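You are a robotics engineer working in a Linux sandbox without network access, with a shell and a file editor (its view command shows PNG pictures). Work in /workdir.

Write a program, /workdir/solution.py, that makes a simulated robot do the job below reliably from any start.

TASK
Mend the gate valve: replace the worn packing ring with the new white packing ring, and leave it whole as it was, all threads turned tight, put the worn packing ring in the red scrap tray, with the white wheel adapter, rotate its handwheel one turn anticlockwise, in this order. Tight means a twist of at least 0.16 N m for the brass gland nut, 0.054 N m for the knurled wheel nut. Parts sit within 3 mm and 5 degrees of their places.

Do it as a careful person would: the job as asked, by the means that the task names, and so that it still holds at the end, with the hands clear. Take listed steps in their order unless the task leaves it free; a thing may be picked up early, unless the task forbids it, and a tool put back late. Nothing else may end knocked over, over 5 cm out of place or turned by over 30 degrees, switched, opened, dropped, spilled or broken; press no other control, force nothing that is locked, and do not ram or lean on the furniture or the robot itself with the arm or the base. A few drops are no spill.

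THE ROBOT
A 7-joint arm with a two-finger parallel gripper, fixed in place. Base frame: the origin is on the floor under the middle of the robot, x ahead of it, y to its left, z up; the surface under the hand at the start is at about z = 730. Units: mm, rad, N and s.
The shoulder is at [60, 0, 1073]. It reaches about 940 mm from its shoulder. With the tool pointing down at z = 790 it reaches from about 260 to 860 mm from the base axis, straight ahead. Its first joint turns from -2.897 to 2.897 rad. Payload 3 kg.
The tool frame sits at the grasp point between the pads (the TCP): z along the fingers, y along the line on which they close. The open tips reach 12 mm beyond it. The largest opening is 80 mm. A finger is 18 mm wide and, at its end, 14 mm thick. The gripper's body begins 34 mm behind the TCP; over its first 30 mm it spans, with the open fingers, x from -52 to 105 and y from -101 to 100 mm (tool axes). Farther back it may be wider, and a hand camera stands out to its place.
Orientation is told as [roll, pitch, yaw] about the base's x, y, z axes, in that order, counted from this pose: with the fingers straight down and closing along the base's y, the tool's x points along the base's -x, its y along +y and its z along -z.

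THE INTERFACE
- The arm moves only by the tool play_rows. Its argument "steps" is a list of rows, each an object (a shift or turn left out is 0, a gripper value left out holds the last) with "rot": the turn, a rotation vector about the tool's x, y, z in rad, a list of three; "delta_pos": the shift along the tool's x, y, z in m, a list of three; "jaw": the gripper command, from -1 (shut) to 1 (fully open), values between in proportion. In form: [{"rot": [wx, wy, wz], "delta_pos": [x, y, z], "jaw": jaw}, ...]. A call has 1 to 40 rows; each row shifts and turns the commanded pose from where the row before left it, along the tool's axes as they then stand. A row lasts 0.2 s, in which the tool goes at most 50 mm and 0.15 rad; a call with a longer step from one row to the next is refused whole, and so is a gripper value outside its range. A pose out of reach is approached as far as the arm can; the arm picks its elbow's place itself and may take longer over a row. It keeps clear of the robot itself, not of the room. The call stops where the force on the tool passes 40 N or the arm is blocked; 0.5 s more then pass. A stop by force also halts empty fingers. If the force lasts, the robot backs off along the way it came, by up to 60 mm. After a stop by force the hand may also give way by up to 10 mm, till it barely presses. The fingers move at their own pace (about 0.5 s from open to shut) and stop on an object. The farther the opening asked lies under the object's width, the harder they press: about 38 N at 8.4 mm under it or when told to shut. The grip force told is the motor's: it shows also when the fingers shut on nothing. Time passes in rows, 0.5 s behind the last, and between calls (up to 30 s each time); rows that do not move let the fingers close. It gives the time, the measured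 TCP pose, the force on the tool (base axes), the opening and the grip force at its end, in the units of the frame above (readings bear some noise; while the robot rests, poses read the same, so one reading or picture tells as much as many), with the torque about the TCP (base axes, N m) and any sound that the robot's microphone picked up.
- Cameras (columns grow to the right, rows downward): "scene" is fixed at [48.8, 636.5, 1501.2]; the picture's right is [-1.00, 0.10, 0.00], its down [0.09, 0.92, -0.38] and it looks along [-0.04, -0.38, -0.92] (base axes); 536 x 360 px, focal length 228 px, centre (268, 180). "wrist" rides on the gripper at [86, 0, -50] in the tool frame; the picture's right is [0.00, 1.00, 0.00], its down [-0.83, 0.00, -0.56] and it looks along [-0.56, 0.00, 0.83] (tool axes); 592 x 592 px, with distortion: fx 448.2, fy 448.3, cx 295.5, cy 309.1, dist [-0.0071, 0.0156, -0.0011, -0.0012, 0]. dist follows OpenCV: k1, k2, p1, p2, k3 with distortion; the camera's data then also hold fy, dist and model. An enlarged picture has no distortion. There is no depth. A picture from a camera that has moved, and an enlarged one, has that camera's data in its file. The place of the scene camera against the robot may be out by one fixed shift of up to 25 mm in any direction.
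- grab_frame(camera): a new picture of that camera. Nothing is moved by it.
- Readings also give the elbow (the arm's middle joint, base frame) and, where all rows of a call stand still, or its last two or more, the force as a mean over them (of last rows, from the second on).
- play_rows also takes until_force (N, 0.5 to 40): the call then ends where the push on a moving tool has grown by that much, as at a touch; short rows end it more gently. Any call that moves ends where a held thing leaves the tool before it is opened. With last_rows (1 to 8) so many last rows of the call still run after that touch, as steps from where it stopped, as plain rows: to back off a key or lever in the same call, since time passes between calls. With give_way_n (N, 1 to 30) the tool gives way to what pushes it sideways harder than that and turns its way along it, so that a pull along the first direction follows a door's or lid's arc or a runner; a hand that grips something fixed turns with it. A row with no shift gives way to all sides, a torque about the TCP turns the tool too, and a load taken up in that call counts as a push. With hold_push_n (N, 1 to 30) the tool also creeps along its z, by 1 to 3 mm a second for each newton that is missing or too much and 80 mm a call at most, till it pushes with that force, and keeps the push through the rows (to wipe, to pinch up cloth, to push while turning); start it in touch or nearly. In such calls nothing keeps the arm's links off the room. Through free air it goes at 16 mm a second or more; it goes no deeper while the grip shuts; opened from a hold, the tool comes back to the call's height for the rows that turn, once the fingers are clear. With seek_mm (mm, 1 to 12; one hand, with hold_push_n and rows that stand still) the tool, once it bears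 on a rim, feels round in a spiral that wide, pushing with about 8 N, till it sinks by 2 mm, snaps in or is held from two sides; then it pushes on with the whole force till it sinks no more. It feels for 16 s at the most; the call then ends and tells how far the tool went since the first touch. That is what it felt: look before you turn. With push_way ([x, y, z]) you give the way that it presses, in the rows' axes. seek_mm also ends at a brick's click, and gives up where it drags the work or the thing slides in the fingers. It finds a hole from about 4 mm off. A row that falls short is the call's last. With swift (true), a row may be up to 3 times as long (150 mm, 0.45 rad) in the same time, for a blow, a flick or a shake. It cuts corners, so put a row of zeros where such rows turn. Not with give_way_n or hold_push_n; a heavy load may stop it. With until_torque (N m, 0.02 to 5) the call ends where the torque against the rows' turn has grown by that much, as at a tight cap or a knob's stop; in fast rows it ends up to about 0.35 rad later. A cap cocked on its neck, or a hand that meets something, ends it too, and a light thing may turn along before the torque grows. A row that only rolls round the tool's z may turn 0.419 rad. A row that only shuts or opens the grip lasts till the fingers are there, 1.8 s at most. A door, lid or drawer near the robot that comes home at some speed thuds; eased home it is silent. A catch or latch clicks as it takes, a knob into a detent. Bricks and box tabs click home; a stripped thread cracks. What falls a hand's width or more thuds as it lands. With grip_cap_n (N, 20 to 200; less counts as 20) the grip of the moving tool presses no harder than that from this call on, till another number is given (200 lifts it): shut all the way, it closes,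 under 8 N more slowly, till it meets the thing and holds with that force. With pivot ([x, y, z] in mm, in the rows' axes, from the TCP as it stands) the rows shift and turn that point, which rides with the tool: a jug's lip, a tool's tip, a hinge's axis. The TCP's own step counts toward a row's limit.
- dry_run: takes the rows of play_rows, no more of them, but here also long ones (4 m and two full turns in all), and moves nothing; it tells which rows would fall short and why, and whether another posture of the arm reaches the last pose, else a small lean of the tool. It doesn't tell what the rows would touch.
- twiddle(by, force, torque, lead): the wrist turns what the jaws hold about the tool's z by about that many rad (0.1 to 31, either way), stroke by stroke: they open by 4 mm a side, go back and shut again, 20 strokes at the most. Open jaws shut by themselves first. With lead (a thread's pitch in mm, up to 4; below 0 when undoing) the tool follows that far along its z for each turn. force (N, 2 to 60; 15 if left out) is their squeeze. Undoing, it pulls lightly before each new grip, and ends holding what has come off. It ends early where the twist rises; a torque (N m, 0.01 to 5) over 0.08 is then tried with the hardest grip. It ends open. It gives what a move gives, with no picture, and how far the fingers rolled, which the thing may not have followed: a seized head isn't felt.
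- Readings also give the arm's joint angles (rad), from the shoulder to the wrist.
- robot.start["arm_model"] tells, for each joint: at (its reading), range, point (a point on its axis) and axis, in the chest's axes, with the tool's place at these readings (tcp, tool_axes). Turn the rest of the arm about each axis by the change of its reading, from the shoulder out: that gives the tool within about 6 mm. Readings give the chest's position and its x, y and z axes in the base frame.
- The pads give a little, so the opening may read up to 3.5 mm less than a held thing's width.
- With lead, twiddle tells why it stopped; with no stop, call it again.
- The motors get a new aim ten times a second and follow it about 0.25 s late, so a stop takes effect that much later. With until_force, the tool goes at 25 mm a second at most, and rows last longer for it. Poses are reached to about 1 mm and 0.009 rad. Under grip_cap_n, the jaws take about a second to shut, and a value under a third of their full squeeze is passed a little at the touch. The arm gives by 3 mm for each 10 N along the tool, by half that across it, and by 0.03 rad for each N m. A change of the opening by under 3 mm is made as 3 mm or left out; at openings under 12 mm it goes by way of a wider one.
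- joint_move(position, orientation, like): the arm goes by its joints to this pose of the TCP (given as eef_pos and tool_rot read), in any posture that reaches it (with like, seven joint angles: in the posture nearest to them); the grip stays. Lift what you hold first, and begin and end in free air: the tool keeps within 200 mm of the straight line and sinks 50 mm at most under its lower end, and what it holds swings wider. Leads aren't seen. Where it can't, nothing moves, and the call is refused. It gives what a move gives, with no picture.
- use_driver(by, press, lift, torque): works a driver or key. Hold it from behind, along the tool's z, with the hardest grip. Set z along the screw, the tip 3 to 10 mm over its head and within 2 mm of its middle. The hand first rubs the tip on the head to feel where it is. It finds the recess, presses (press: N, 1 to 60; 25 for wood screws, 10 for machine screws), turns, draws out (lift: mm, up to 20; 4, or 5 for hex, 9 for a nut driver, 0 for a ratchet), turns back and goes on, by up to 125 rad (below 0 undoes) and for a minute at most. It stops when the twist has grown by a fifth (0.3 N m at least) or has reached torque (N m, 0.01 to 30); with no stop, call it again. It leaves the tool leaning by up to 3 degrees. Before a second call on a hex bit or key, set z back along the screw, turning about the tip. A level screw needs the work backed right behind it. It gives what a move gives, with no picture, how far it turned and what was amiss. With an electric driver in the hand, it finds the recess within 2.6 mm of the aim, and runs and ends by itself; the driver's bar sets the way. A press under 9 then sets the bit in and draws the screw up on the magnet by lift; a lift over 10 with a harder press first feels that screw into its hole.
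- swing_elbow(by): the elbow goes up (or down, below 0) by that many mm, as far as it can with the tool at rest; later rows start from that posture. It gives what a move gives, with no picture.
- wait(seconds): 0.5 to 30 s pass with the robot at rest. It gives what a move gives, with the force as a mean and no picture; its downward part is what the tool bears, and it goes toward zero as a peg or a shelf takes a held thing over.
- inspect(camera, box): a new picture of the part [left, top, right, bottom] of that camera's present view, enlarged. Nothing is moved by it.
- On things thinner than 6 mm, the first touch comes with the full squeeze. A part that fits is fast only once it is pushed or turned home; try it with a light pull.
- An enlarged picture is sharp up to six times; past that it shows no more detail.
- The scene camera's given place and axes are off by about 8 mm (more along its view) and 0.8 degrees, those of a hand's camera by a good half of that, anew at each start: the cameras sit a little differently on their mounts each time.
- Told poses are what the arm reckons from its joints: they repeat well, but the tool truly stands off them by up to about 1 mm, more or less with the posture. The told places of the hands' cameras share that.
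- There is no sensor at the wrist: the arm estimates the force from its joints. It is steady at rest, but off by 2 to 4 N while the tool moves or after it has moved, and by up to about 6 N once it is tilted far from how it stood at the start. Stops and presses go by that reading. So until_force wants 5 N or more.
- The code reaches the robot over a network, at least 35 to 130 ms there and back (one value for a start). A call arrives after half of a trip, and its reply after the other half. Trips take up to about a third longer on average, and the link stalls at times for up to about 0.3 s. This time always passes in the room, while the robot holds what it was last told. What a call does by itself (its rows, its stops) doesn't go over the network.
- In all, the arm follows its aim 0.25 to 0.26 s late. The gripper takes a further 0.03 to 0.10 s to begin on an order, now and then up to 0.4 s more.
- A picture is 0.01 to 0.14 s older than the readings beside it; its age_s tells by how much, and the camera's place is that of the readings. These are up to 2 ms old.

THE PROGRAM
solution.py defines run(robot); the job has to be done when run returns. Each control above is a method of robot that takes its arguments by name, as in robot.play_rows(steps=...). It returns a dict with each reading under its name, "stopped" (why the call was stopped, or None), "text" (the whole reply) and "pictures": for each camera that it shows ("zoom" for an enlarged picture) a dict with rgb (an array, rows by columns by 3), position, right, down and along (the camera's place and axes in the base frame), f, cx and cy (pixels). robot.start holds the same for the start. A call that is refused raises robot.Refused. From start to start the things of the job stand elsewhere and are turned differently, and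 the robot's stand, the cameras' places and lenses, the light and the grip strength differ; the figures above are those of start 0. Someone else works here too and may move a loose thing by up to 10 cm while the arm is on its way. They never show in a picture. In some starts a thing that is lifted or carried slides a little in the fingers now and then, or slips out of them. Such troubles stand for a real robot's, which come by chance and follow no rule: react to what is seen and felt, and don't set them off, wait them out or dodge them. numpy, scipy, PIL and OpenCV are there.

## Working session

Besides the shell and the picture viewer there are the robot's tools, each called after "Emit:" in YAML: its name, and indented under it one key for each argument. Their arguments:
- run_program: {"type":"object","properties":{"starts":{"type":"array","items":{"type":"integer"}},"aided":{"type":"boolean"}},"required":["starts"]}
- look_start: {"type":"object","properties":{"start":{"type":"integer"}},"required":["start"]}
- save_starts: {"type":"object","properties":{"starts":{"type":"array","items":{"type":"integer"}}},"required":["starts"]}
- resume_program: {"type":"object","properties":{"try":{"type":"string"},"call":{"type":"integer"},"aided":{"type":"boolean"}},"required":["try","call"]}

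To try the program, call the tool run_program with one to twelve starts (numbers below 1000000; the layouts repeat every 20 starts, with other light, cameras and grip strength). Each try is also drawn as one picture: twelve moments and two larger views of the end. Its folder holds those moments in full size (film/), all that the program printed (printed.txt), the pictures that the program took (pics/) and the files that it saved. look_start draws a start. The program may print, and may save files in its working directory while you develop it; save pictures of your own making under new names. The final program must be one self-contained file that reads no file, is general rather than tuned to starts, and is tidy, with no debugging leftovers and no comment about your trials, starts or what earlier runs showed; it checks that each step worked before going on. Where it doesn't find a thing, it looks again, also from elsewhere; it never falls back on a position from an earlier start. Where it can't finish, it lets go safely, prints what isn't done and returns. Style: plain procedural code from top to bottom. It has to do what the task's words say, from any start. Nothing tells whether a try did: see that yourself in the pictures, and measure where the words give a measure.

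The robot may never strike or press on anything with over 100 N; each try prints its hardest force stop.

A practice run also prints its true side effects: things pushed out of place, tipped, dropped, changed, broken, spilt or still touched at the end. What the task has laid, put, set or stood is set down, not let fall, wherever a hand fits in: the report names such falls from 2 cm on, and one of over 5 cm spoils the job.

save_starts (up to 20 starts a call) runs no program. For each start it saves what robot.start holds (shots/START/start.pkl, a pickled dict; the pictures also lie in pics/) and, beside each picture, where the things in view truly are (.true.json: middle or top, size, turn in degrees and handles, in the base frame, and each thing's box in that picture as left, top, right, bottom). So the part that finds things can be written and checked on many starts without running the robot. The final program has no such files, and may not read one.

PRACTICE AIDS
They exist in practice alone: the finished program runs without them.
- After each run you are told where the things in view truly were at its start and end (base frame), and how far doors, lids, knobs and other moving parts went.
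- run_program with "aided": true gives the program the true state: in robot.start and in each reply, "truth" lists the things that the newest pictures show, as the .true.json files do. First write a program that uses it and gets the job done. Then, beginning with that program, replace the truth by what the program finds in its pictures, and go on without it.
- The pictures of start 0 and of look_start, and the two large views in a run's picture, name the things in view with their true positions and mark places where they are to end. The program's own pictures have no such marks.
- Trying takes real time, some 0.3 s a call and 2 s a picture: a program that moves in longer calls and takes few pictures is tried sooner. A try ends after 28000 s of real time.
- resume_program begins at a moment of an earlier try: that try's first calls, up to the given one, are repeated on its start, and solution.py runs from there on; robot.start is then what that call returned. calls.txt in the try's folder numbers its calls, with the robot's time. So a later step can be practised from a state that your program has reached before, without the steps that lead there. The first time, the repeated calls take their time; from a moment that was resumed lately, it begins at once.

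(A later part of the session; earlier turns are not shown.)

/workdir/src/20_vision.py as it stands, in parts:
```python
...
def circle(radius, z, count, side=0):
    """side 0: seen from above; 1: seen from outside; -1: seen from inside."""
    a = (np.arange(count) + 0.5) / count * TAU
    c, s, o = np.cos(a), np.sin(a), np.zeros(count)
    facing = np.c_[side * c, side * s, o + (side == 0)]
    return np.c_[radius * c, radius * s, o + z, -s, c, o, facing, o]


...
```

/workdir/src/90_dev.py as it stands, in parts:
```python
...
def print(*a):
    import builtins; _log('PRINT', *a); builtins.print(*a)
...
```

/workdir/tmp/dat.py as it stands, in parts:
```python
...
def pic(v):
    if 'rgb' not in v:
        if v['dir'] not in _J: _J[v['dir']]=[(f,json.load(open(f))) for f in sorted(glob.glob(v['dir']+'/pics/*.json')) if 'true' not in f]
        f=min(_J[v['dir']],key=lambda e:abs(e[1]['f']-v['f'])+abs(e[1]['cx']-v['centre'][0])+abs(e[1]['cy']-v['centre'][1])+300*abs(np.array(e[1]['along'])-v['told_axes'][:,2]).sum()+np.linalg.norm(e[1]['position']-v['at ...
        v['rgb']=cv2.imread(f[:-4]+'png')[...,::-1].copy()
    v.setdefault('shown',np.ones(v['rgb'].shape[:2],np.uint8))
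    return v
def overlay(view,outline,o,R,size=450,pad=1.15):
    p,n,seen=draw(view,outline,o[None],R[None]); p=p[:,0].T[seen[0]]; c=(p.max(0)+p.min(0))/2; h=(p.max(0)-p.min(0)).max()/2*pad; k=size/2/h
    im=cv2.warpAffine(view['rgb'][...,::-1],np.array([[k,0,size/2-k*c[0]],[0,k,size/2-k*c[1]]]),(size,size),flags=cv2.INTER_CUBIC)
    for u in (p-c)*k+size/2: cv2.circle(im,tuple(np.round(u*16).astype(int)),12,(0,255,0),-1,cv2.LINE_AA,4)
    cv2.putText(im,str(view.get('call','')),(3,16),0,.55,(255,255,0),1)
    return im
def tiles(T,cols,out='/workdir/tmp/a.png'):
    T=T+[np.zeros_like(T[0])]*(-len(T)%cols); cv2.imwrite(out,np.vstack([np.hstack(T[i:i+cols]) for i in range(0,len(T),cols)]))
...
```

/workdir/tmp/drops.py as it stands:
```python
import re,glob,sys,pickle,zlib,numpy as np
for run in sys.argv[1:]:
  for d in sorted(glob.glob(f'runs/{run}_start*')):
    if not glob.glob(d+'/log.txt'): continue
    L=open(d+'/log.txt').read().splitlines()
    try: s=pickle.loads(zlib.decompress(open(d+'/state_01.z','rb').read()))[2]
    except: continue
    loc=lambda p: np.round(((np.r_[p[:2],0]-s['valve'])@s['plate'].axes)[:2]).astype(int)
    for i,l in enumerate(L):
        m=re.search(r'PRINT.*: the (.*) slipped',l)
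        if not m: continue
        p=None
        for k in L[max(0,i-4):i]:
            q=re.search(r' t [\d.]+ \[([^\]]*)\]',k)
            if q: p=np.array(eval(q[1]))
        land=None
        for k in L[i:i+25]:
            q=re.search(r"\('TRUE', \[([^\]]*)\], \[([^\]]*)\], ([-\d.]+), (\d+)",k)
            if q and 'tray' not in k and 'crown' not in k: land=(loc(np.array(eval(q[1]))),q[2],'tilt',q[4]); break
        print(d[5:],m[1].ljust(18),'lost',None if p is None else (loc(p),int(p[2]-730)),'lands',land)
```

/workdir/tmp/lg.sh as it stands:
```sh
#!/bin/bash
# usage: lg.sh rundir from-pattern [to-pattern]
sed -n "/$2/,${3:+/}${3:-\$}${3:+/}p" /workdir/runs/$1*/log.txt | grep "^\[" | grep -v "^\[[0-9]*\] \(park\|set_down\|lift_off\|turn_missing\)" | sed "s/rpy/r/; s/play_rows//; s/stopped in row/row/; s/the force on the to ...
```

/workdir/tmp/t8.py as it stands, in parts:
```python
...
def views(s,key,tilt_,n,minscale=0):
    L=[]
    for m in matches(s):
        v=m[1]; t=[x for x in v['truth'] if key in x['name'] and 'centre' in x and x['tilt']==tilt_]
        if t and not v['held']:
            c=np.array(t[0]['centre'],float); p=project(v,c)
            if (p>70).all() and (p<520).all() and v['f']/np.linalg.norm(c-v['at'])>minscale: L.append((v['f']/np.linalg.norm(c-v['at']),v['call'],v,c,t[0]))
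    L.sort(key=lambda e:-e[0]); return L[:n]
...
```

Emit:
run_program:
  starts: [54,55,56,57,58,59,60,61,62,63,64,65]
  aided: true

```text
start 54: the program ran to its end; ended at 968 s after 690 calls; force stops 0; side effects: none; picture: runs/039_start54/film.png
truly, at the start (base frame, mm): white packing ring middle [187.0, 612.0, 748.0], turned -45.0 degrees; brass gland nut middle [364.0, 407.0, 824.0], turned -45.0 degrees; red practice handwheel middle [364.0, 407.0, 855.0], turned -45.0 degrees; knurled wheel nut middle [364.0, 407.0, 866.0], turned -45.0 degrees; red scrap tray top [342.0, 583.0, 734.0], turned -127.0 degrees; white wheel adapter middle [612.0, 258.0, 760.0], turned 145.0 degrees; red scrap tray middle [342.0, 583.0, 743.0], turned -127.0 degrees
truly, at the end (base frame, mm): brass gland nut middle [364.0, 407.0, 824.0], turned 4.0 degrees; red practice handwheel middle [364.0, 407.0, 855.0], turned -45.0 degrees; knurled wheel nut middle [364.0, 407.0, 866.0], turned -180.0 degrees; worn packing ring middle [342.0, 582.0, 738.0], turned 110.0 degrees; red scrap tray top [342.0, 583.0, 734.0], turned -127.0 degrees; white wheel adapter middle [683.0, 206.0, 760.0], turned -176.0 degrees; brass valve stem middle [364.0, 407.0, 839.0], turned to 360.2 degrees (shut 0.0, open 1440.0); red scrap tray middle [342.0, 583.0, 743.0], turned -127.0 degrees; leaflet middle [554.0, 704.0, 863.0], turned -40.0 degrees
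truly, parts that move: brass valve stem turns from 0 (shut) to 1440 (open) degrees: -0 at the start, -0 to 360.2 on the way, 360.2 at the end
Trouble with 'turn the handwheel': the wheel adapter slipped out of the fingers.
DONE sim 967.8 calls 690 real 1454

start 55: the program ran to its end; ended at 1001 s after 744 calls; force stops 0; side effects: none; picture: runs/039_start55/film.png
truly, at the start (base frame, mm): white packing ring middle [152.0, 718.0, 748.0], turned -45.0 degrees; brass gland nut middle [329.0, 513.0, 824.0], turned -45.0 degrees; red practice handwheel middle [329.0, 513.0, 855.0], turned -45.0 degrees; knurled wheel nut middle [329.0, 513.0, 866.0], turned -45.0 degrees; red scrap tray top [371.0, 683.0, 734.0], turned -89.0 degrees; white wheel adapter middle [660.0, 367.0, 760.0], turned 160.0 degrees
truly, at the end (base frame, mm): brass gland nut middle [329.0, 513.0, 824.0], turned 136.0 degrees; red practice handwheel middle [329.0, 513.0, 855.0], turned -46.0 degrees; knurled wheel nut middle [329.0, 513.0, 866.0], turned -22.0 degrees; worn packing ring middle [371.0, 683.0, 738.0], turned -67.0 degrees; red scrap tray top [371.0, 683.0, 734.0], turned -89.0 degrees; white wheel adapter middle [660.0, 366.0, 760.0], turned 159.0 degrees; brass valve stem middle [329.0, 513.0, 839.0], turned to 359.6 degrees (shut 0.0, open 1440.0); red scrap tray middle [371.0, 683.0, 743.0], turned -89.0 degrees; leaflet middle [534.0, 832.0, 863.0], turned -47.0 degrees
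truly, parts that move: brass valve stem turns from 0 (shut) to 1440 (open) degrees: -0 at the start, -0 to 359.6 on the way, 359.6 at the end; blue kit box inner wall turns from 90 (shut) to 0 (open) degrees: 0 at the start, 0 to 0 on the way, 0 at the end; blue kit box wall top turns from 90 (shut) to 0 (open) degrees: 0 at the start, 0 to 0 on the way, 0 at the end; blue kit box front wall turns from 90 (shut) to 0 (open) degrees: -0 at the start, -0 to -0 on the way, -0 at the end; blue kit box right front ear turns from 90 (shut) to 0 (open) degrees: 0 at the start, 0 to 0 on the way, 0 at the end; blue kit box left front ear turns from 90 (shut) to 0 (open) degrees: 0 at the start, 0 to 0 on the way, 0 at the end
DONE sim 1000.7 calls 744 real 1517

start 56: the program ran to its end; ended at 996 s after 719 calls; force stops 0; side effects: none; picture: runs/039_start56/film.png
truly, at the start (base frame, mm): white packing ring middle [81.0, 718.0, 748.0], turned -45.0 degrees; brass gland nut middle [258.0, 513.0, 824.0], turned -45.0 degrees; red practice handwheel middle [258.0, 513.0, 855.0], turned -45.0 degrees; knurled wheel nut middle [258.0, 513.0, 866.0], turned -45.0 degrees; red scrap tray top [209.0, 806.0, 734.0], turned 68.0 degrees; white wheel adapter middle [329.0, 586.0, 760.0], turned -75.0 degrees; brass valve stem middle [258.0, 513.0, 839.0], turned to -0.0 degrees (shut 0.0, open 1440.0); leaflet middle [582.0, 691.0, 863.0], turned -48.0 degrees
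truly, at the end (base frame, mm): brass gland nut middle [258.0, 513.0, 824.0], turned 124.0 degrees; red practice handwheel middle [258.0, 513.0, 855.0], turned -45.0 degrees; knurled wheel nut middle [258.0, 513.0, 866.0], turned 1.0 degrees; worn packing ring middle [219.0, 783.0, 738.0], turned 25.0 degrees; red scrap tray top [211.0, 805.0, 734.0], turned 68.0 degrees; white wheel adapter middle [329.0, 588.0, 760.0], turned -75.0 degrees; brass valve stem middle [258.0, 513.0, 839.0], turned to 360.1 degrees (shut 0.0, open 1440.0); red scrap tray middle [211.0, 805.0, 743.0], turned 68.0 degrees; leaflet middle [582.0, 691.0, 863.0], turned -48.0 degrees
truly, parts that move: brass valve stem turns from 0 (shut) to 1440 (open) degrees: -0 at the start, -0 to 360.1 on the way, 360.1 at the end
DONE sim 996.0 calls 719 real 1511

start 57: the program ran to its end; ended at 997 s after 731 calls; force stops 2, the hardest at 40 N; side effects: none; picture: runs/039_start57/film.png
truly, at the start (base frame, mm): white packing ring middle [152.0, 576.0, 748.0], turned -45.0 degrees; brass gland nut middle [329.0, 371.0, 824.0], turned -45.0 degrees; red practice handwheel middle [329.0, 371.0, 855.0], turned -45.0 degrees; knurled wheel nut middle [329.0, 371.0, 866.0], turned -45.0 degrees; red scrap tray top [376.0, 513.0, 734.0], turned -147.0 degrees; white wheel adapter middle [752.0, 231.0, 760.0], turned -163.0 degrees
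truly, at the end (base frame, mm): brass gland nut middle [329.0, 371.0, 824.0], turned 173.0 degrees; red practice handwheel middle [329.0, 371.0, 855.0], turned -46.0 degrees; knurled wheel nut middle [329.0, 371.0, 866.0], turned -13.0 degrees; worn packing ring middle [391.0, 522.0, 738.0], turned -100.0 degrees; red scrap tray top [376.0, 513.0, 734.0], turned -147.0 degrees; white wheel adapter middle [753.0, 230.0, 760.0], turned -163.0 degrees; brass valve stem middle [329.0, 371.0, 839.0], turned to 359.0 degrees (shut 0.0, open 1440.0); red scrap tray middle [376.0, 513.0, 743.0], turned -147.0 degrees; leaflet middle [596.0, 591.0, 863.0], turned -46.0 degrees
truly, parts that move: brass valve stem turns from 0 (shut) to 1440 (open) degrees: -0 at the start, -0 to 359 on the way, 359 at the end; blue kit box inner wall turns from 90 (shut) to 0 (open) degrees: 0 at the start, 0 to 0 on the way, 0 at the end; blue kit box wall top turns from 90 (shut) to 0 (open) degrees: 0 at the start, 0 to 0 on the way, 0 at the end; blue kit box front wall turns from 90 (shut) to 0 (open) degrees: -0 at the start, -0 to -0 on the way, -0 at the end; blue kit box right front ear turns from 90 (shut) to 0 (open) degrees: 0 at the start, 0 to 0 on the way, 0 at the end
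DONE sim 997.3 calls 731 real 1478

start 58: the program ran to its end; ended at 1090 s after 762 calls; force stops 0; side effects: none; picture: runs/039_start58/film.png
truly, at the start (base frame, mm): brass gland nut middle [223.0, 477.0, 824.0], turned -45.0 degrees; red practice handwheel middle [223.0, 477.0, 855.0], turned -45.0 degrees; knurled wheel nut middle [223.0, 477.0, 866.0], turned -45.0 degrees; red scrap tray top [262.0, 613.0, 734.0], turned 19.0 degrees; white wheel adapter middle [387.0, 505.0, 760.0], turned 88.0 degrees; brass valve stem middle [223.0, 477.0, 839.0], turned to -0.0 degrees (shut 0.0, open 1440.0); red scrap tray middle [262.0, 613.0, 743.0], turned 19.0 degrees
truly, at the end (base frame, mm): brass gland nut middle [223.0, 477.0, 824.0], turned -36.0 degrees; red practice handwheel middle [223.0, 477.0, 855.0], turned -43.0 degrees; knurled wheel nut middle [223.0, 477.0, 866.0], turned -13.0 degrees; red scrap tray top [262.0, 613.0, 734.0], turned 19.0 degrees; white wheel adapter middle [387.0, 507.0, 760.0], turned 88.0 degrees; brass valve stem middle [223.0, 477.0, 839.0], turned to 361.7 degrees (shut 0.0, open 1440.0); red scrap tray middle [262.0, 613.0, 743.0], turned 19.0 degrees; leaflet middle [466.0, 710.0, 863.0], turned -50.0 degrees
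truly, parts that move: brass valve stem turns from 0 (shut) to 1440 (open) degrees: -0 at the start, -0 to 361.7 on the way, 361.7 at the end
Trouble with 'take the worn packing ring off': the worn packing ring slipped out of the fingers.
Trouble with 'put the handwheel on': the handwheel slipped out of the fingers.
DONE sim 1089.6 calls 762 real 1677

start 59: the program ran to its end; ended at 979 s after 718 calls; force stops 1, the hardest at 40 N; side effects: none; picture: runs/039_start59/film.png
truly, at the start (base frame, mm): white packing ring middle [187.0, 612.0, 748.0], turned -45.0 degrees; red practice handwheel middle [364.0, 407.0, 855.0], turned -45.0 degrees; knurled wheel nut middle [364.0, 407.0, 866.0], turned -45.0 degrees; red scrap tray top [423.0, 552.0, 734.0], turned -62.0 degrees; white wheel adapter middle [513.0, 419.0, 760.0], turned 135.0 degrees
truly, at the end (base frame, mm): brass gland nut middle [364.0, 407.0, 824.0], turned -176.0 degrees; red practice handwheel middle [364.0, 407.0, 855.0], turned -46.0 degrees; knurled wheel nut middle [364.0, 407.0, 866.0], turned -26.0 degrees; worn packing ring middle [422.0, 552.0, 738.0], turned 169.0 degrees; red scrap tray top [423.0, 552.0, 734.0], turned -62.0 degrees; white wheel adapter middle [513.0, 420.0, 760.0], turned 135.0 degrees; brass valve stem middle [364.0, 407.0, 839.0], turned to 359.5 degrees (shut 0.0, open 1440.0); red scrap tray middle [423.0, 552.0, 743.0], turned -62.0 degrees; leaflet middle [553.0, 751.0, 863.0], turned -47.0 degrees
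truly, parts that move: brass valve stem turns from 0 (shut) to 1440 (open) degrees: -0 at the start, -0 to 359.5 on the way, 359.5 at the end; blue kit box inner wall turns from 90 (shut) to 0 (open) degrees: 0 at the start, 0 to 0 on the way, 0 at the end
DONE sim 978.8 calls 718 real 1521

start 60: the program ran to its end; ended at 1158 s after 881 calls; force stops 2, the hardest at 40 N; side effects: none; picture: runs/039_start60/film.png
truly, at the start (base frame, mm): white packing ring middle [187.0, 612.0, 748.0], turned -45.0 degrees; brass gland nut middle [364.0, 407.0, 824.0], turned -45.0 degrees; red practice handwheel middle [364.0, 407.0, 855.0], turned -45.0 degrees; knurled wheel nut middle [364.0, 407.0, 866.0], turned -45.0 degrees; red scrap tray top [324.0, 624.0, 734.0], turned 4.0 degrees; white wheel adapter middle [579.0, 438.0, 760.0], turned 123.0 degrees; red scrap tray middle [324.0, 624.0, 743.0], turned 4.0 degrees
truly, at the end (base frame, mm): brass gland nut middle [364.0, 407.0, 824.0], turned -10.0 degrees; red practice handwheel middle [364.0, 407.0, 855.0], turned -45.0 degrees; knurled wheel nut middle [364.0, 407.0, 866.0], turned -180.0 degrees; red scrap tray top [324.0, 624.0, 734.0], turned 4.0 degrees; white wheel adapter middle [700.0, 247.0, 760.0], turned -46.0 degrees; yellow ring carton middle [795.0, 4.0, 739.0], turned 35.0 degrees
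truly, parts that move: brass valve stem turns from 0 (shut) to 1440 (open) degrees: -0 at the start, -0 to 0.2 on the way, 0 at the end
Trouble with 'take the handwheel off': the handwheel slipped out of the fingers.
Trouble with 'put the handwheel on': the handwheel slipped out of the fingers.
Trouble with 'turn the handwheel': the wheel adapter slipped out of the fingers.
Trouble with 'turn the handwheel': the wheel adapter does not stay where it is seen.
Trouble with 'turn the handwheel': the wheel adapter does not stay where it is seen.
Trouble with 'turn the handwheel': the wheel adapter does not stay where it is seen.
Trouble with 'turn the handwheel': the wheel adapter does not stay where it is seen.
Trouble with 'turn the handwheel': the wheel adapter does not stay where it is seen.
Trouble with 'turn the handwheel': the wheel adapter does not stay where it is seen.
Trouble with 'turn the handwheel': the wheel adapter does not stay where it is seen.
NOT DONE turn the handwheel sim 1157.4 calls 881 real 1766

start 61: the program ran to its end; ended at 1137 s after 777 calls; force stops 0; side effects: none; picture: runs/039_start61/film.png
truly, at the start (base frame, mm): white packing ring middle [465.0, 350.0, 748.0], turned -90.0 degrees; brass gland nut middle [445.0, 80.0, 824.0], turned -90.0 degrees; red practice handwheel middle [445.0, 80.0, 855.0], turned -90.0 degrees; knurled wheel nut middle [445.0, 80.0, 866.0], turned -90.0 degrees; red scrap tray top [576.0, 210.0, 734.0], turned 145.0 degrees; white wheel adapter middle [545.0, 11.0, 760.0], turned 108.0 degrees; red scrap tray middle [576.0, 210.0, 743.0], turned 145.0 degrees
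truly, at the end (base frame, mm): brass gland nut middle [445.0, 80.0, 824.0], turned 85.0 degrees; red practice handwheel middle [445.0, 80.0, 855.0], turned -91.0 degrees; knurled wheel nut middle [445.0, 80.0, 866.0], turned -54.0 degrees; worn packing ring middle [568.0, 200.0, 738.0], turned 26.0 degrees; red scrap tray top [576.0, 210.0, 734.0], turned 145.0 degrees; white wheel adapter middle [546.0, 11.0, 760.0], turned 108.0 degrees; brass valve stem middle [445.0, 80.0, 839.0], turned to 358.9 degrees (shut 0.0, open 1440.0); red scrap tray middle [576.0, 210.0, 743.0], turned 145.0 degrees; leaflet middle [787.0, 172.0, 863.0], turned -98.0 degrees
truly, parts that move: brass valve stem turns from 0 (shut) to 1440 (open) degrees: -0 at the start, -0 to 358.9 on the way, 358.9 at the end; blue kit box inner wall turns from 90 (shut) to 0 (open) degrees: 0 at the start, 0 to 0 on the way, 0 at the end; blue kit box wall top turns from 90 (shut) to 0 (open) degrees: 0 at the start, 0 to 0 on the way, 0 at the end
Trouble with 'take the gland nut off': the gland nut slipped out of the fingers.
Trouble with 'put the handwheel on': the handwheel slipped out of the fingers.
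DONE sim 1136.7 calls 777 real 1687

start 62: the program ran to its end; ended at 1041 s after 735 calls; force stops 0; side effects: none; picture: runs/039_start62/film.png
truly, at the start (base frame, mm): white packing ring middle [187.0, 753.0, 748.0], turned -45.0 degrees; brass gland nut middle [364.0, 548.0, 824.0], turned -45.0 degrees; red practice handwheel middle [364.0, 548.0, 855.0], turned -45.0 degrees; knurled wheel nut middle [364.0, 548.0, 866.0], turned -45.0 degrees; red scrap tray top [155.0, 586.0, 734.0], turned 147.0 degrees; white wheel adapter middle [597.0, 516.0, 760.0], turned 27.0 degrees; red scrap tray middle [155.0, 586.0, 743.0], turned 147.0 degrees
truly, at the end (base frame, mm): brass gland nut middle [364.0, 548.0, 824.0], turned -44.0 degrees; red practice handwheel middle [364.0, 548.0, 855.0], turned -45.0 degrees; knurled wheel nut middle [364.0, 548.0, 866.0], turned -21.0 degrees; red scrap tray top [155.0, 586.0, 734.0], turned 147.0 degrees; white wheel adapter middle [596.0, 516.0, 760.0], turned 27.0 degrees; brass valve stem middle [364.0, 548.0, 839.0], turned to 360.6 degrees (shut 0.0, open 1440.0); red scrap tray middle [155.0, 586.0, 743.0], turned 147.0 degrees; leaflet middle [554.0, 842.0, 863.0], turned -56.0 degrees
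truly, parts that move: brass valve stem turns from 0 (shut) to 1440 (open) degrees: -0 at the start, -0 to 360.6 on the way, 360.6 at the end; blue kit box inner wall turns from 90 (shut) to 0 (open) degrees: 0 at the start, 0 to 0 on the way, 0 at the end; blue kit box wall top turns from 90 (shut) to 0 (open) degrees: 0 at the start, 0 to 0 on the way, 0 at the end; blue kit box front wall turns from 90 (shut) to 0 (open) degrees: -0 at the start, -0 to -0 on the way, -0 at the end
DONE sim 1040.8 calls 735 real 1555

start 63: the program ran to its end; ended at 1092 s after 786 calls; force stops 4, the hardest at 40 N; side effects: none; picture: runs/039_start63/film.png
truly, at the start (base frame, mm): white packing ring middle [465.0, 250.0, 748.0], turned -90.0 degrees; brass gland nut middle [445.0, -20.0, 824.0], turned -90.0 degrees; red practice handwheel middle [445.0, -20.0, 855.0], turned -90.0 degrees; knurled wheel nut middle [445.0, -20.0, 866.0], turned -90.0 degrees; red scrap tray top [617.0, 48.0, 734.0], turned 130.0 degrees; white wheel adapter middle [583.0, -197.0, 760.0], turned -97.0 degrees; brass valve stem middle [445.0, -20.0, 839.0], turned to -0.0 degrees (shut 0.0, open 1440.0); red scrap tray middle [617.0, 48.0, 743.0], turned 130.0 degrees
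truly, at the end (base frame, mm): brass gland nut middle [445.0, -20.0, 824.0], turned -68.0 degrees; red practice handwheel middle [445.0, -20.0, 855.0], turned -89.0 degrees; knurled wheel nut middle [445.0, -20.0, 866.0], turned 142.0 degrees; worn packing ring middle [618.0, 49.0, 738.0], turned 161.0 degrees; red scrap tray top [617.0, 48.0, 734.0], turned 130.0 degrees; brass valve stem middle [445.0, -20.0, 839.0], turned to 361.0 degrees (shut 0.0, open 1440.0); red scrap tray middle [617.0, 48.0, 743.0], turned 130.0 degrees; leaflet middle [816.0, -53.0, 863.0], turned -90.0 degrees
truly, parts that move: brass valve stem turns from 0 (shut) to 1440 (open) degrees: -0 at the start, -0 to 361 on the way, 361 at the end; blue kit box inner wall turns from 90 (shut) to 0 (open) degrees: 0 at the start, 0 to 0 on the way, 0 at the end; blue kit box wall top turns from 90 (shut) to 0 (open) degrees: 0 at the start, 0 to 0 on the way, 0 at the end
Trouble with 'take the worn packing ring off': the worn packing ring slipped out of the fingers.
Trouble with 'put the gland nut on': the gland nut does not get tight.
Trouble with 'put the handwheel on': the handwheel slipped out of the fingers.
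Trouble with 'turn the handwheel': the wheel adapter slipped out of the fingers.
DONE sim 1092.1 calls 786 real 1643

start 64: the program ran to its end; ended at 1087 s after 765 calls; force stops 0; side effects: none; picture: runs/039_start64/film.png
truly, at the start (base frame, mm): white packing ring middle [222.0, 718.0, 748.0], turned -45.0 degrees; brass gland nut middle [399.0, 513.0, 824.0], turned -45.0 degrees; red practice handwheel middle [399.0, 513.0, 855.0], turned -45.0 degrees; knurled wheel nut middle [399.0, 513.0, 866.0], turned -45.0 degrees; red scrap tray top [262.0, 830.0, 734.0], turned 122.0 degrees; white wheel adapter middle [599.0, 523.0, 760.0], turned 27.0 degrees
truly, at the end (base frame, mm): brass gland nut middle [399.0, 513.0, 824.0], turned -173.0 degrees; red practice handwheel middle [399.0, 513.0, 855.0], turned -45.0 degrees; knurled wheel nut middle [399.0, 513.0, 866.0], turned -4.0 degrees; red scrap tray top [260.0, 829.0, 734.0], turned 121.0 degrees; white wheel adapter middle [599.0, 523.0, 760.0], turned 27.0 degrees; brass valve stem middle [399.0, 513.0, 839.0], turned to 359.8 degrees (shut 0.0, open 1440.0); leaflet middle [679.0, 736.0, 863.0], turned -49.0 degrees; red scrap tray middle [260.0, 829.0, 743.0], turned 121.0 degrees
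truly, parts that move: brass valve stem turns from 0 (shut) to 1440 (open) degrees: -0 at the start, -0 to 359.8 on the way, 359.8 at the end; blue kit box inner wall turns from 90 (shut) to 0 (open) degrees: 0 at the start, 0 to 0 on the way, 0 at the end
Trouble with 'put the gland ring on': the gland ring slipped out of the fingers.
Trouble with 'put the handwheel on': the handwheel slipped out of the fingers.
DONE sim 1086.4 calls 765 real 1615

start 65: the program ran to its end; ended at 1015 s after 698 calls; force stops 0; side effects: none; picture: runs/039_start65/film.png
truly, at the start (base frame, mm): brass gland nut middle [329.0, 442.0, 824.0], turned -45.0 degrees; red practice handwheel middle [329.0, 442.0, 855.0], turned -45.0 degrees; knurled wheel nut middle [329.0, 442.0, 866.0], turned -45.0 degrees; red scrap tray top [346.0, 653.0, 734.0], turned 100.0 degrees; white wheel adapter middle [584.0, 386.0, 760.0], turned -98.0 degrees; brass valve stem middle [329.0, 442.0, 839.0], turned to -0.0 degrees (shut 0.0, open 1440.0); red scrap tray middle [346.0, 653.0, 743.0], turned 100.0 degrees; leaflet middle [574.0, 724.0, 863.0], turned -48.0 degrees
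truly, at the end (base frame, mm): brass gland nut middle [329.0, 442.0, 824.0], turned -165.0 degrees; red practice handwheel middle [329.0, 442.0, 855.0], turned -46.0 degrees; knurled wheel nut middle [329.0, 442.0, 866.0], turned -19.0 degrees; red scrap tray top [346.0, 653.0, 734.0], turned 100.0 degrees; white wheel adapter middle [584.0, 387.0, 760.0], turned -98.0 degrees; brass valve stem middle [329.0, 442.0, 839.0], turned to 358.7 degrees (shut 0.0, open 1440.0); red scrap tray middle [346.0, 653.0, 743.0], turned 100.0 degrees; leaflet middle [574.0, 724.0, 863.0], turned -48.0 degrees
truly, parts that move: brass valve stem turns from 0 (shut) to 1440 (open) degrees: -0 at the start, -0 to 358.7 on the way, 358.7 at the end; blue kit box inner wall turns from 90 (shut) to 0 (open) degrees: 0 at the start, 0 to 0 on the way, 0 at the end
DONE sim 1015.1 calls 698 real 1497
```

```bash
cd /workdir; for s in 54; do grep "match adapter" runs/039_start$s/log.txt | head -2 | cut -c1-200; W=200 tmp/lg.sh 039_start$s "STEP turn" | grep -v "HELD\|until_force" | head -40; done; echo ------; W=220 tmp/lg.sh 039_start60 "STEP turn" | head -48
```

```text
[38] match adapter  score 0.38 [615.46 560.7  805.07] d [-9.19 -4.83 14.74] rpy [  0.    0.  140.1] span [14. 12.  0.] 0.9s ('TRUE', [612.0, 258.0], [730.0, 790.0], 145.0, 0)
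[39] match adapter  score 0.36 [562.14 605.   797.69] d [-12.11  -5.9    7.35] rpy [  0.    0.  105.3] span [14. 12.  0.] 0.8s ('TRUE', [612.0, 258.0], [730.0, 790.0], 145.0, 0)
[609] STEP turn the handwheel t 855.7 [ 0.8 0.4 0.4 1.8 -0.2 0.9 0.1]
[611] match crown score 0.82 [364.9 407.14 858.76] d [ 0.31 0.78 -0.58] r [ 0. 0. 15.3] (TRUE, [364.0, 407.0], [850.0, 861.0], -45.0, 0) 
[611] missing deg 360.12259016356444
[611] fetch wheel adapter
[611] grip [612.76 256.18 778.34] wrist -1.04 lean 0.00 roll 0.00 open 34 room 84.6
[614] match adapter score 0.89 [612.57 256.79 791.79] d [-0.19 0.61 1.46] r [ 0. 0. 145.1] (TRUE, [612.0, 258.0], [730.0, 790.0], 145.0, 0)
[616] match adapter score 0.87 [612.41 257.24 791.38] d [-0.78 0.91 1.04] r [ 0. 0. 145.] (TRUE, [612.0, 258.0], [730.0, 790.0], 145.0, 0)
[627] {grip_cap_n: 200} t 875.3 [613.3, 256.0, 777.6] [-0.007, -0.003, -0.612] F [-2.0, -0.5, -0.1] Tz 0.12 w 13.8 stop: 
[629] thread_on 3.4079140636372967
[651] stroke 3.141592653589793
[665] {grip_cap_n: 200} t 927.1 [365.5, 406.7, 894.9] [-0.002, 0.002, 0.454] F [0.0, 2.0, -1.5] Tz -0.15 w 13.8 stop: 
[665] stroke 3.1371466019946754
[680] {grip_cap_n: 200} t 952.8 [365.9, 407.0, 894.0] [-0.003, 0.0, 0.452] F [-1.2, 0.5, -1.3] Tz 0.02 w 13.8 stop: 
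[680] stroke 0.0009652948177567566
[683] put_back wheel adapter
[686] {} t 962.6 [612.8, 259.8, 924.2] [-0.005, 0.002, -0.53] F [-0.3, 0.6, -1.1] Tz -0.2 w 0.0 thud stop: row 7: the held thing left the tool; the commanded pose is now the measured one
[687] PRINT Trouble with turn the handwheel: the wheel adapter slipped out of the fingers.
[687] joints [ 0.17 0.38 0.29 1.97 -0.15 0.82 1.07] [612.8 259.7 924.1] [-0.007, 0.002, -0.527] 
[687] recover
[690] match crown score 0.83 [364.84 406.93 859.25] d [ 0.25 0.56 -0.09] r [ 0. 0. 15.3] (TRUE, [364.0, 407.0], [850.0, 861.0], -45.0, 0) (STEM, 360.2)
[690] missing deg 0.03717052585545939
[690] PRINT DONE sim 967.8 calls 690 real 1454
[690] {: 1017, grab_frame: 22, inspect: 130, swing_elbow: 6, wait: 22, twiddle: 217}
------
[648] STEP turn the handwheel t 882.6 [ 1.5 0.5 -0.4 1.7 0.3 1. -0.1]
[650] match crown score 0.83 [364.96 406.83 857.82] d [ 0.65 0.72 -1.13] r [ 0. 0. 14.7] (TRUE, [364.0, 407.0], [850.0, 861.0], -45.0, 0) 
[650] missing deg 359.6237530234775
[650] fetch wheel adapter
[650] grip [588.92 419.79 777.95] wrist -1.66 lean 0.00 roll 0.00 open 34 room 10.8
[652] swing_elbow {by: 300} t 890.4 [588.7, 418.2, 900.8] [0.004, 0.002, -0.995] F [-0.1, -0.9, -0.6] Tz 0.18 w 24.6 [ 1. 0.6 -0.4 1.7 0.3 0.9 1.5] stop: 
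[654] match adapter score 0.89 [578.94 436.96 790.55] d [0.96 0.43 0.6 ] r [ 0. 0. 123.2] (TRUE, [579.0, 438.0], [730.0, 790.0], 123.0, 0)
[656] match adapter score 0.89 [578.99 437.23 790.55] d [-0.08 0.46 0.59] r [ 0. 0. 123.2] (TRUE, [579.0, 438.0], [730.0, 790.0], 123.0, 0)
[667] {grip_cap_n: 200} t 903.7 [589.7, 420.6, 778.3] [0.002, 0.002, -0.995] F [0.6, -0.3, -0.3] Tz -0.02 w 13.8 stop: 
[669] {} t 906.9 [589.7, 419.9, 923.3] [0.002, 0.002, -0.995] F [0.4, -0.4, -1.2] Tz -0.02 w 0.0 thud stop: row 6: the held thing left the tool; the commanded pose is now the measured one
[670] PRINT Trouble with turn the handwheel: the wheel adapter slipped out of the fingers.
[670] joints [ 0.98 0.57 -0.36 1.68 0.25 0.92 1.52] [589.8 420. 923.2] [0.002, 0.002, -0.995] 
[670] recover
[673] match crown score 0.86 [365.02 407.05 857.97] d [ 0.71 0.93 -0.98] r [ 0. 0. 14.6] (TRUE, [364.0, 407.0], [850.0, 861.0], -45.0, 0) 
[673] missing deg 359.7575247263897
[673] fetch wheel adapter
[673] grip [590.25 419.36 777.95] wrist -1.66 lean 0.00 roll 0.00 open 34 room 10.3
[676] match adapter score 0.05 [576.52 427.73 793.3 ] d [-2.77 -8.36 3.35] r [ 0. 0. 130.5] (TRUE, [700.0, 247.0], [730.0, 790.0], -46.0, 180)
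[676] search wheel adapter
[680] match adapter score 0.37 [627.09 523.67 804.05] d [-10.52 1.54 8.1 ] r [ 0. 0. 127.2] (TRUE, [700.0, 247.0], [730.0, 790.0], -46.0, 180)
[681] match adapter score 0.31 [561.96 607.74 793.05] d [ 2.47 2.46 -2.91] r [ 0. 0. 133.5] (TRUE, [700.0, 247.0], [730.0, 790.0], -46.0, 180)
[682] match adapter score 0.30 [606.91 544.53 808.27] d [ -2.98 -15.4 12.32] r [ 0. 0. 127.3] (TRUE, [700.0, 247.0], [730.0, 790.0], -46.0, 180)
[683] match adapter score 0.30 [693.09 577.26 812.29] d [ -7.52 -10.39 16.34] r [ 0. 0. 127.2] (TRUE, [700.0, 247.0], [730.0, 790.0], -46.0, 180)
[686] match adapter score 0.37 [477.4 297.22 781.8 ] d [ 11.14 6.93 -14.15] r [ 0. 0. 120.7] (TRUE, [700.0, 247.0], [730.0, 790.0], -46.0, 180)
[687] match adapter score 0.30 [627.23 528.76 798.42] d [-0.3 -0.93 2.47] r [ 0. 0. 127.2] (TRUE, [700.0, 247.0], [730.0, 790.0], -46.0, 180)
[688] match adapter score 0.28 [658.19 588.04 806.95] d [ 0.41 -4.65 11. ] r [ 0. 0. 127.3] (TRUE, [700.0, 247.0], [730.0, 790.0], -46.0, 180)
[689] match adapter score 0.19 [429.48 347.99 783.62] d [ 1.02 19.9 -12.33] r [ 0. 0. 124.9] (TRUE, [700.0, 247.0], [730.0, 790.0], -46.0, 180)
[692] match adapter score 0.64 [726.42 241.53 796.87] d [-0.42 0.68 0.92] r [ 0. 0. 53.9] (TRUE, [700.0, 247.0], [730.0, 790.0], -46.0, 180)
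[692] grip [732.5 240.61 777.95] wrist 0.60 lean 0.00 roll 0.00 open 34 room 100.0
[695] match adapter score 0.12 [722.98 237.4 790.51] d [-9.51 -3.21 0.56] r [ 0. 0. 54.8] (TRUE, [700.0, 247.0], [730.0, 790.0], -46.0, 180)
[695] search wheel adapter
[699] match adapter score 0.65 [709.8 252.32 796.66] d [ 2.14 -1.25 0.71] r [ 0. 0. 132.] (TRUE, [700.0, 247.0], [730.0, 790.0], -46.0, 180)
[699] grip [712.12 253.67 777.95] wrist -1.21 lean 0.00 roll 0.00 open 34 room 100.0
[702] match adapter score 0.21 [710.78 243.15 794.45] d [ -1.35 -10.53 4.5 ] r [ 0. 0. 129.5] (TRUE, [700.0, 247.0], [730.0, 790.0], -46.0, 180)
[702] search wheel adapter
[706] match adapter score 0.63 [712.95 250.47 797.55] d [0.47 1.48 1.6 ] r [ 0. 0. 129.9] (TRUE, [700.0, 247.0], [730.0, 790.0], -46.0, 180)
[706] grip [716.21 251.67 777.95] wrist -1.24 lean 0.00 roll 0.00 open 34 room 100.0
[709] match adapter score 0.21 [716.09 241.26 789.86] d [ -0.12 -10.41 -0.09] r [ 0. 0. 112.2] (TRUE, [700.0, 247.0], [730.0, 790.0], -46.0, 180)
[709] search wheel adapter
[713] match adapter score 0.68 [712.47 250.92 796.95] d [ 0.94 -1.11 1. ] r [ 0. 0. 134.5] (TRUE, [700.0, 247.0], [730.0, 790.0], -46.0, 180)
[713] PRINT Trouble with turn the handwheel: the wheel adapter does not stay where it is seen.
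[713] joints [ 0.58 0.38 -0.24 1.68 0.1 1.09 -0.06] [ 674.7 234.6 1025. ] [0.0, 0.0, 0.368] 
[713] recover
[713] fetch wheel adapter
[713] grip [715.37 252.09 777.95] wrist -1.16 lean 0.00 roll 0.00 open 34 room 100.0
[716] match adapter score 0.23 [715.89 241.27 790.98] d [ 0.52 -10.82 1.03] r [ 0. 0. 133.2] (TRUE, [700.0, 247.0], [730.0, 790.0], -46.0, 180)
[716] search wheel adapter
[720] match adapter score 0.65 [712.18 251.03 797.14] d [1.48 1.11 1.19] r [ 0. 0. 85.2] (TRUE, [700.0, 247.0], [730.0, 790.0], -46.0, 180)
```

```bash
cd /workdir; W=250 tmp/lg.sh 039_start63 "STEP put the gland nut" "STEP put the handw" | grep -v "HELD\|until_force" | tail -32; echo -----;  W=200 tmp/lg.sh 039_start63 "STEP turn" | grep -v "HELD\|until_force" | tail -22
```

```text
[400] STEP put the gland nut on t 476.4 [-0.6 -0.2 0.5 2.8 0.2 0.5 -0.1]
[400] fetch gland nut
[400] grip [ 339.92 -230.28 758.73] wrist 0.50 lean 0.00 roll 0.00 open 43 room 33.5
[403] match gland score 0.84 [ 340.22 -230.94 757.41] d [ 0.3 -0.66 1.18] r [ 0. 0. 49.7] (TRUE, [340.0, -231.0], [730.0, 756.0], -40.0, 0)
[405] match gland score 0.87 [ 339.02 -231.38 757.26] d [-1.72 -0.35 1.03] r [ 0. 0. 49.4] (TRUE, [340.0, -231.0], [730.0, 756.0], -40.0, 0)
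[412] {grip_cap_n: 200} t 489.7 [340.6, -231.3, 758.9] [0.0, 0.002, -0.185] F [-1.8, -2.5, 0.8] Tz 0.35 w 23.5 stop: 
[414] thread_on 0.9972057335790367
[429] {hold_push_n: 7, seek_mm: 2.5} t 515.2 [445.8, -20.4, 844.0] [0.001, 0.0, -0.049] F [-0.3, -0.8, 1.3] Tz 0.14 w 23.5 stop: row 8: it sank and bears again, 
[436] match gland score 0.86 [444.81 -19.99 842.23] d [-0.53 0.17 3. ] r [ 0. 0. 58.8] (TRUE, [445.0, -20.0], [815.0, 841.0], -32.0, 0)
[436] tighten gland nut
[449] twiddle {by: 21.0, force: 30, lead: 1.5, torque: 0.25} t 594.1 [445.0, -20.4, 839.4] [0.009, -0.004, -1.776] F [0.1, -1.3, 2.2] Tz 0.06 w 37.8 17.453 7 [-0.1 0. 0. 2.8 -0. 0.3 1.7] stop: 
[454] match gland score 0.82 [444.96 -20.03 837.94] d [-0.37 0.13 -1.29] r [ 0. 0. 77.5] (TRUE, [445.0, -20.0], [811.0, 837.0], 48.0, 0)
[460] twiddle {by: 21.0, force: 30, lead: 1.5, torque: 0.25} t 614.4 [445.7, -20.8, 839.1] [0.004, 0.0, -1.614] F [1.9, -0.8, 0.0] Tz 0.09 w 28.8 1.431 2 [ 0.2 0.1 -0.3 2.8 0.1 0.3 1.5] stop: the force on the tool passed its limit at 40 N (the readin
[465] match gland score 0.83 [444.8 -19.87 837.5 ] d [-0.53 0.29 -1.73] r [ 0. 0. 88.] (TRUE, [445.0, -20.0], [811.0, 837.0], -62.0, 0)
[477] twiddle {by: 21.0, force: 30, lead: 1.5, torque: 0.25} t 642.5 [445.0, -20.0, 839.7] [0.0, 0.0, -0.576] F [0.8, -0.9, -1.4] Tz 0.07 w 37.5 0.017 2 [ 0.3 0.1 -0.4 2.8 0.1 0.3 0.5] stop: the force on the tool passed its limit at 40 N (the reading
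[482] match gland score 0.83 [444.44 -20.06 837.98] d [-0.89 0.1 -1.24] r [ 0. 0. 86.9] (TRUE, [445.0, -20.0], [811.0, 837.0], -63.0, 0)
[490] twiddle {by: 21.0, force: 30, lead: 1.5, torque: 0.25} t 666.2 [445.4, -20.2, 839.5] [0.0, -0.002, 0.431] F [2.0, 0.4, -0.5] Tz 0.07 w 37.5 0.017 2 [ 0.4 0.1 -0.5 2.8 0.1 0.3 -0.5] stop: the force on the tool passed its limit at 40 N (the readi
[495] match gland score 0.84 [444.94 -20.06 837.49] d [-0.4 0.1 -1.73] r [ 0. 0. 83.8] (TRUE, [445.0, -20.0], [811.0, 837.0], -66.0, 0)
[495] PRINT Trouble with put the gland nut on: the gland nut does not get tight.
[495] joints [ 0.31 -0.17 -0.39 2.77 -0.13 0.53 0.1 ] [445.4 -20.5 902.2] [-0.002, -0.003, -0.063] 
[495] recover
[497] match gland score 0.84 [444.99 -20.08 837.48] d [-0.35 0.08 -1.75] r [ 0. 0. 84.8] (TRUE, [445.0, -20.0], [811.0, 837.0], -66.0, 0)
[497] tighten gland nut
[506] twiddle {by: 21.0, force: 30, lead: 1.5, torque: 0.25} t 685.4 [445.5, -20.3, 839.5] [0.0, -0.002, 0.419] F [-0.3, -2.0, -0.7] Tz 0.12 w 37.5 0.017 1 [ 0.4 0.1 -0.4 2.8 0.1 0.3 -0.5] stop: the force on the tool passed its limit at 40 N (the rea
[511] match gland score 0.81 [445.07 -19.91 837.54] d [-0.27 0.25 -1.69] r [ 0. 0. 83.6] (TRUE, [445.0, -20.0], [811.0, 837.0], -66.0, 0)
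[522] twiddle {by: 21.0, force: 30, lead: 1.5, torque: 0.25} t 711.8 [445.0, -20.6, 840.6] [0.0, -0.002, 0.398] F [-0.1, -1.4, -1.5] Tz 0.26 w 37.8 0.017 2 [ 0.4 0. -0.4 2.8 0.1 0.3 -0.5] stop: the twist at the wrist rose to the torque asked for
[527] match gland score 0.83 [444.64 -20. 837.5 ] d [-0.7 0.16 -1.72] r [ 0. 0. 81.6] (TRUE, [445.0, -20.0], [811.0, 837.0], -68.0, 0)
[527] STEP put the handwheel on t 716.3 [ 0.3 -0.2 -0.3 2.8 -0.1 0.5 0.1]
-----
[711] match crown score 0.78 [445.78 -20.39 858.05] d [ 0.44 -0.23 -1.18] r [ 0. 0. 29.8] (TRUE, [445.0, -20.0], [850.0, 861.0], -90.0, 0) 
[711] missing deg 360.10320191184684
[711] fetch wheel adapter
[711] grip [ 583.36 -196.43 778.23] wrist -1.33 lean 0.00 roll 0.00 open 34 room 41.9
[714] match adapter score 0.93 [ 583.28 -197.14 791.19] d [-0.08 -0.7 0.97] r [ 0. 0. 83.2] (TRUE, [583.0, -197.0], [730.0, 790.0], -97.0, 0)
[716] match adapter score 0.85 [ 583.57 -196.84 791.41] d [0.35 0.81 1.18] r [ 0. 0. 83.2] (TRUE, [583.0, -197.0], [730.0, 790.0], -97.0, 0)
[727] {grip_cap_n: 200} t 1004.6 [583.4, -198.2, 777.7] [0.003, 0.006, -1.691] F [1.5, -0.3, 0.5] Tz 0.08 w 13.7 stop: 
[729] thread_on 2.614924708232544
[744] stroke 3.141592653589793
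[759] {grip_cap_n: 200} t 1050.1 [446.5, -20.9, 893.9] [0.002, -0.002, -0.331] F [1.1, -0.4, 0.5] Tz 0.17 w 13.7 stop: 
[759] stroke 3.137980520323167
[774] {grip_cap_n: 200} t 1075.6 [446.4, -20.4, 895.3] [0.0, -0.002, -0.335] F [-0.8, -1.5, -0.9] Tz 0.01 w 13.7 stop: 
[774] stroke -0.003006979624748496
[777] put_back wheel adapter
[780] {} t 1084.6 [583.8, -200.0, 859.0] [0.0, 0.0, -1.69] F [0.4, -2.1, 0.8] Tz 0.26 w 0.0 thud stop: row 3: the held thing left the tool; the commanded pose is now the measured one
[781] PRINT Trouble with turn the handwheel: the wheel adapter slipped out of the fingers.
[781] joints [-0.41 0.36 0.04 2.18 -0.03 0.59 1.34] [ 583.6 -200. 859. ] [0.0, 0.0, -1.69] 
[781] recover
[786] match crown score 0.79 [444.59 -20.14 859.91] d [-0.74 0.02 0.68] r [ 0. 0. 30.8] (TRUE, [445.0, -20.0], [850.0, 861.0], -89.0, 0) (STEM, 361.0)
[786] missing deg -0.8486430587299866
[786] PRINT DONE sim 1092.1 calls 786 real 1643
[786] {: 1118, grab_frame: 18, inspect: 142, swing_elbow: 5, wait: 24, twiddle: 295}
```

```bash
cd /workdir; python3 tmp/drops.py 029 030 032 038 039 2>&1 | grep -i adapter | head; cat > tmp/t24.py <<'E'
exec(open('/workdir/tmp/t8.py').read())
L=views('039_start60','adapter',180,40)
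print([(round(l[0],1),l[1]) for l in L][:12])
T=[]
for l in L[:1]+L[-2:]:
    v=pic(l[2]); T.append(overlay(v,circle(36,30,12),l[3],np.eye(3),500,1.7))
tiles(T,3)
E
python3 tmp/t24.py; grep -h "adapter" runs/037_*/log.txt | grep -o "(.TRUE.*" | sort | uniq -c | sort -rn | head
```

```text
029_start23 wheel adapter      lost (array([176, 138]), 173) lands (array([175, 168]), '730.0, 790.0', 'tilt', '0')
029_start24 wheel adapter      lost (array([134, 149]), 143) lands (array([106, 160]), '730.0, 790.0', 'tilt', '0')
029_start25 wheel adapter      lost (array([218, 144]), 144) lands (array([211, 146]), '730.0, 790.0', 'tilt', '0')
029_start25 wheel adapter      lost (array([189, 125]), 196) lands (array([207, 120]), '730.0, 790.0', 'tilt', '0')
039_start54 wheel adapter      lost (array([279,  72]), 194) lands None
039_start60 wheel adapter      lost (array([149, 170]), 193) lands (array([349, 126]), '730.0, 790.0', 'tilt', '180')
039_start63 wheel adapter      lost (array([179, 139]), 129) lands None
[(np.float64(4.8), 877), (np.float64(4.8), 723), (np.float64(4.8), 856), (np.float64(4.8), 835), (np.float64(4.8), 842), (np.float64(4.8), 744), (np.float64(4.8), 772), (np.float64(4.8), 828), (np.float64(4.8), 870), (np.float64(4.8), 751), (np.float64(4.8), 786), (np.float64(4.8), 737)]
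      1 ('TRUE', [599.0, 523.0], [730.0, 790.0], 27.0, 0)
      1 ('TRUE', [597.0, 516.0], [730.0, 790.0], 27.0, 0)
      1 ('TRUE', [584.0, 386.0], [730.0, 790.0], -98.0, 0)
      1 ('TRUE', [583.0, -197.0], [730.0, 790.0], -97.0, 0)
      1 ('TRUE', [545.0, 11.0], [730.0, 790.0], 108.0, 0)
      1 ('TRUE', [456.0, 588.0], [730.0, 790.0], 121.0, 0)
```

View /workdir/tmp/a.png

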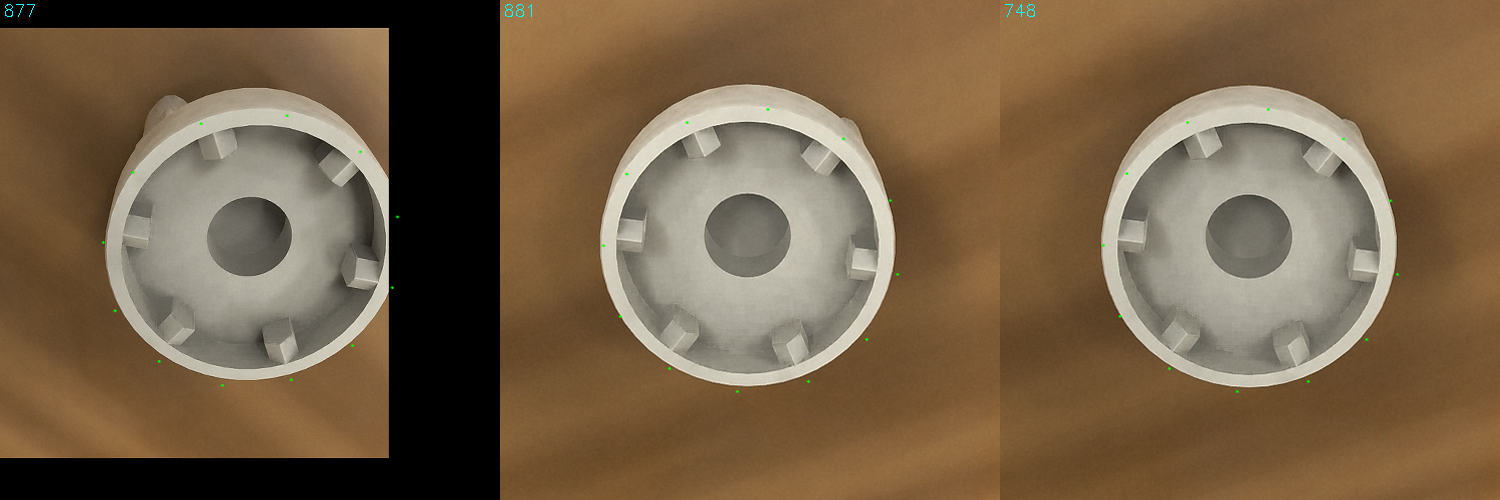

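```bash
cd /workdir; cat tmp/e5.py; cat tmp/patch_tries.py; cat tmp/build.py; grep -h "wheel" runs/034_*/printed.txt | head -20
```

```text
def state(job, part):
    hover(job, part.at, bearing(job, part.at)); look(job)
    k = [n for n, v in vars(job).items() if v is part][0]
    t = [x.get('tilt') for x in _TR if _KEY[k] in x['name'] and 'centre' in x]
    return k, t and t[0]
_tip = tip_over; _N = [0]
def tip_over(job, form):
    _N[0] += 1; return _tip(job, form)
def extra(job):
    get_bearings(job)
    seed = int(job.robot.start['pictures']['wrist']['rgb'].sum()); rng = np.random.default_rng(seed)
    out = []
    for part in (job.nut, job.wheel, job.gland, job.collar, job.worn):
        if not _carry(job, 'off', take_off, part): return
        try:
            for _ in range(2):
                up = upside_down(part, part.outline, (-.55, 1.35) if part is job.wheel else (-.3, .9) if part.lead else (-.55, 1.0)); up.at, up.axes, up.squeeze = part.at, part.axes, part.squeeze
                _names[id(up.outline)] = _names[id(part.outline)]
                tip_over(job, up); part.at = up.at
                if part.lead or part is job.wheel or state(job, part)[1] == 90: break
                spot(job, part)
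            if part.lead and rng.random() < .5:
                form = spot(job, part)
                if form is part.fallen[0]:
                    form.shunned = (heading(form.axes),)
                    tip_over(job, form); part.at = form.at
        except (Mishap, job.robot.Refused) as e:
            print('SETUP', str(e)[:70]); recover(job)
        before = state(job, part); _N[0] = 0; t = job.reading['time']
        _log('STEP right', part.name)
        _carry(job, 'right', search, part)
        print(*before, '->', state(job, part)[1], 'tips', _N[0], '%.0f s' % (job.reading['time'] - t))
    unwind(job); print(np.round(job.reading['joint angles'], 1), job.at)
def _carry(job, name, step, *things):
    for _ in range(4):
        try:
            step(job, *things); return True
        except (Mishap, job.robot.Refused) as mishap:
            print(f"  {str(mishap)[:64]}."); recover(job)
            if 'nowhere' in str(mishap): break
    return False
import sys,glob,base64,zlib,pickle,argparse
p=argparse.ArgumentParser(); p.add_argument('--final',action='store_true'); p.add_argument('--stop',type=int); p.add_argument('--state'); p.add_argument('--extra'); p.add_argument('--patch'); a=p.parse_args()
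s=''.join(open(f).read() for f in sorted(glob.glob('/workdir/src/[1-8]*.py')))
if not a.final:
    st=''
    if a.state:
        run,k=a.state.split(':'); f=glob.glob(f'/workdir/runs/{run}*/state_{int(k):02d}.z')[0]; b=open(f,'rb').read(); st=base64.b64encode(b).decode(); print(f,'resume at call',pickle.loads(zlib.decompress(b))[0])
    s+=open('/workdir/src/90_dev.py').read()+f'\n_STOP={a.stop}\n_STATE={st!r}\n_EXTRA={"extra" if a.extra else None!r}\n'
    if a.extra: s+=open(a.extra).read()
    if a.patch: s+=open(a.patch).read()
open('/workdir/solution.py','w').write(s); compile(s,'solution.py','exec'); print(len(s.splitlines()),'lines')
SETUP the wheel nut does not stay where it is seen
Trouble 'right': the handwheel is nowhere to be seen.
Trouble 'right': the handwheel is nowhere to be seen.
wheel 90 -> 90 tips 0 132 s
SETUP the wheel nut is nowhere to be seen
Trouble 'right': the wheel nut is nowhere to be seen.
Trouble 'right': the wheel nut is nowhere to be seen.
Trouble 'right': the handwheel is nowhere to be seen.
Trouble 'right': the handwheel is nowhere to be seen.
wheel 90 -> 90 tips 0 124 s
SETUP the wheel nut does not stay where it is seen
Trouble 'right': the wheel nut slipped out of the fingers.
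Trouble 'right': the wheel nut slipped out of the fingers.
Trouble 'right': the handwheel is nowhere to be seen.
Trouble 'right': the handwheel is nowhere to be seen.
wheel 90 -> 90 tips 0 136 s
While recovering: the hand met something while setting the wheel nut down.
wheel 180 -> 0 tips 1 51 s
wheel 180 -> 0 tips 1 47 s
Trouble 'right': the handwheel is nowhere to be seen.
```

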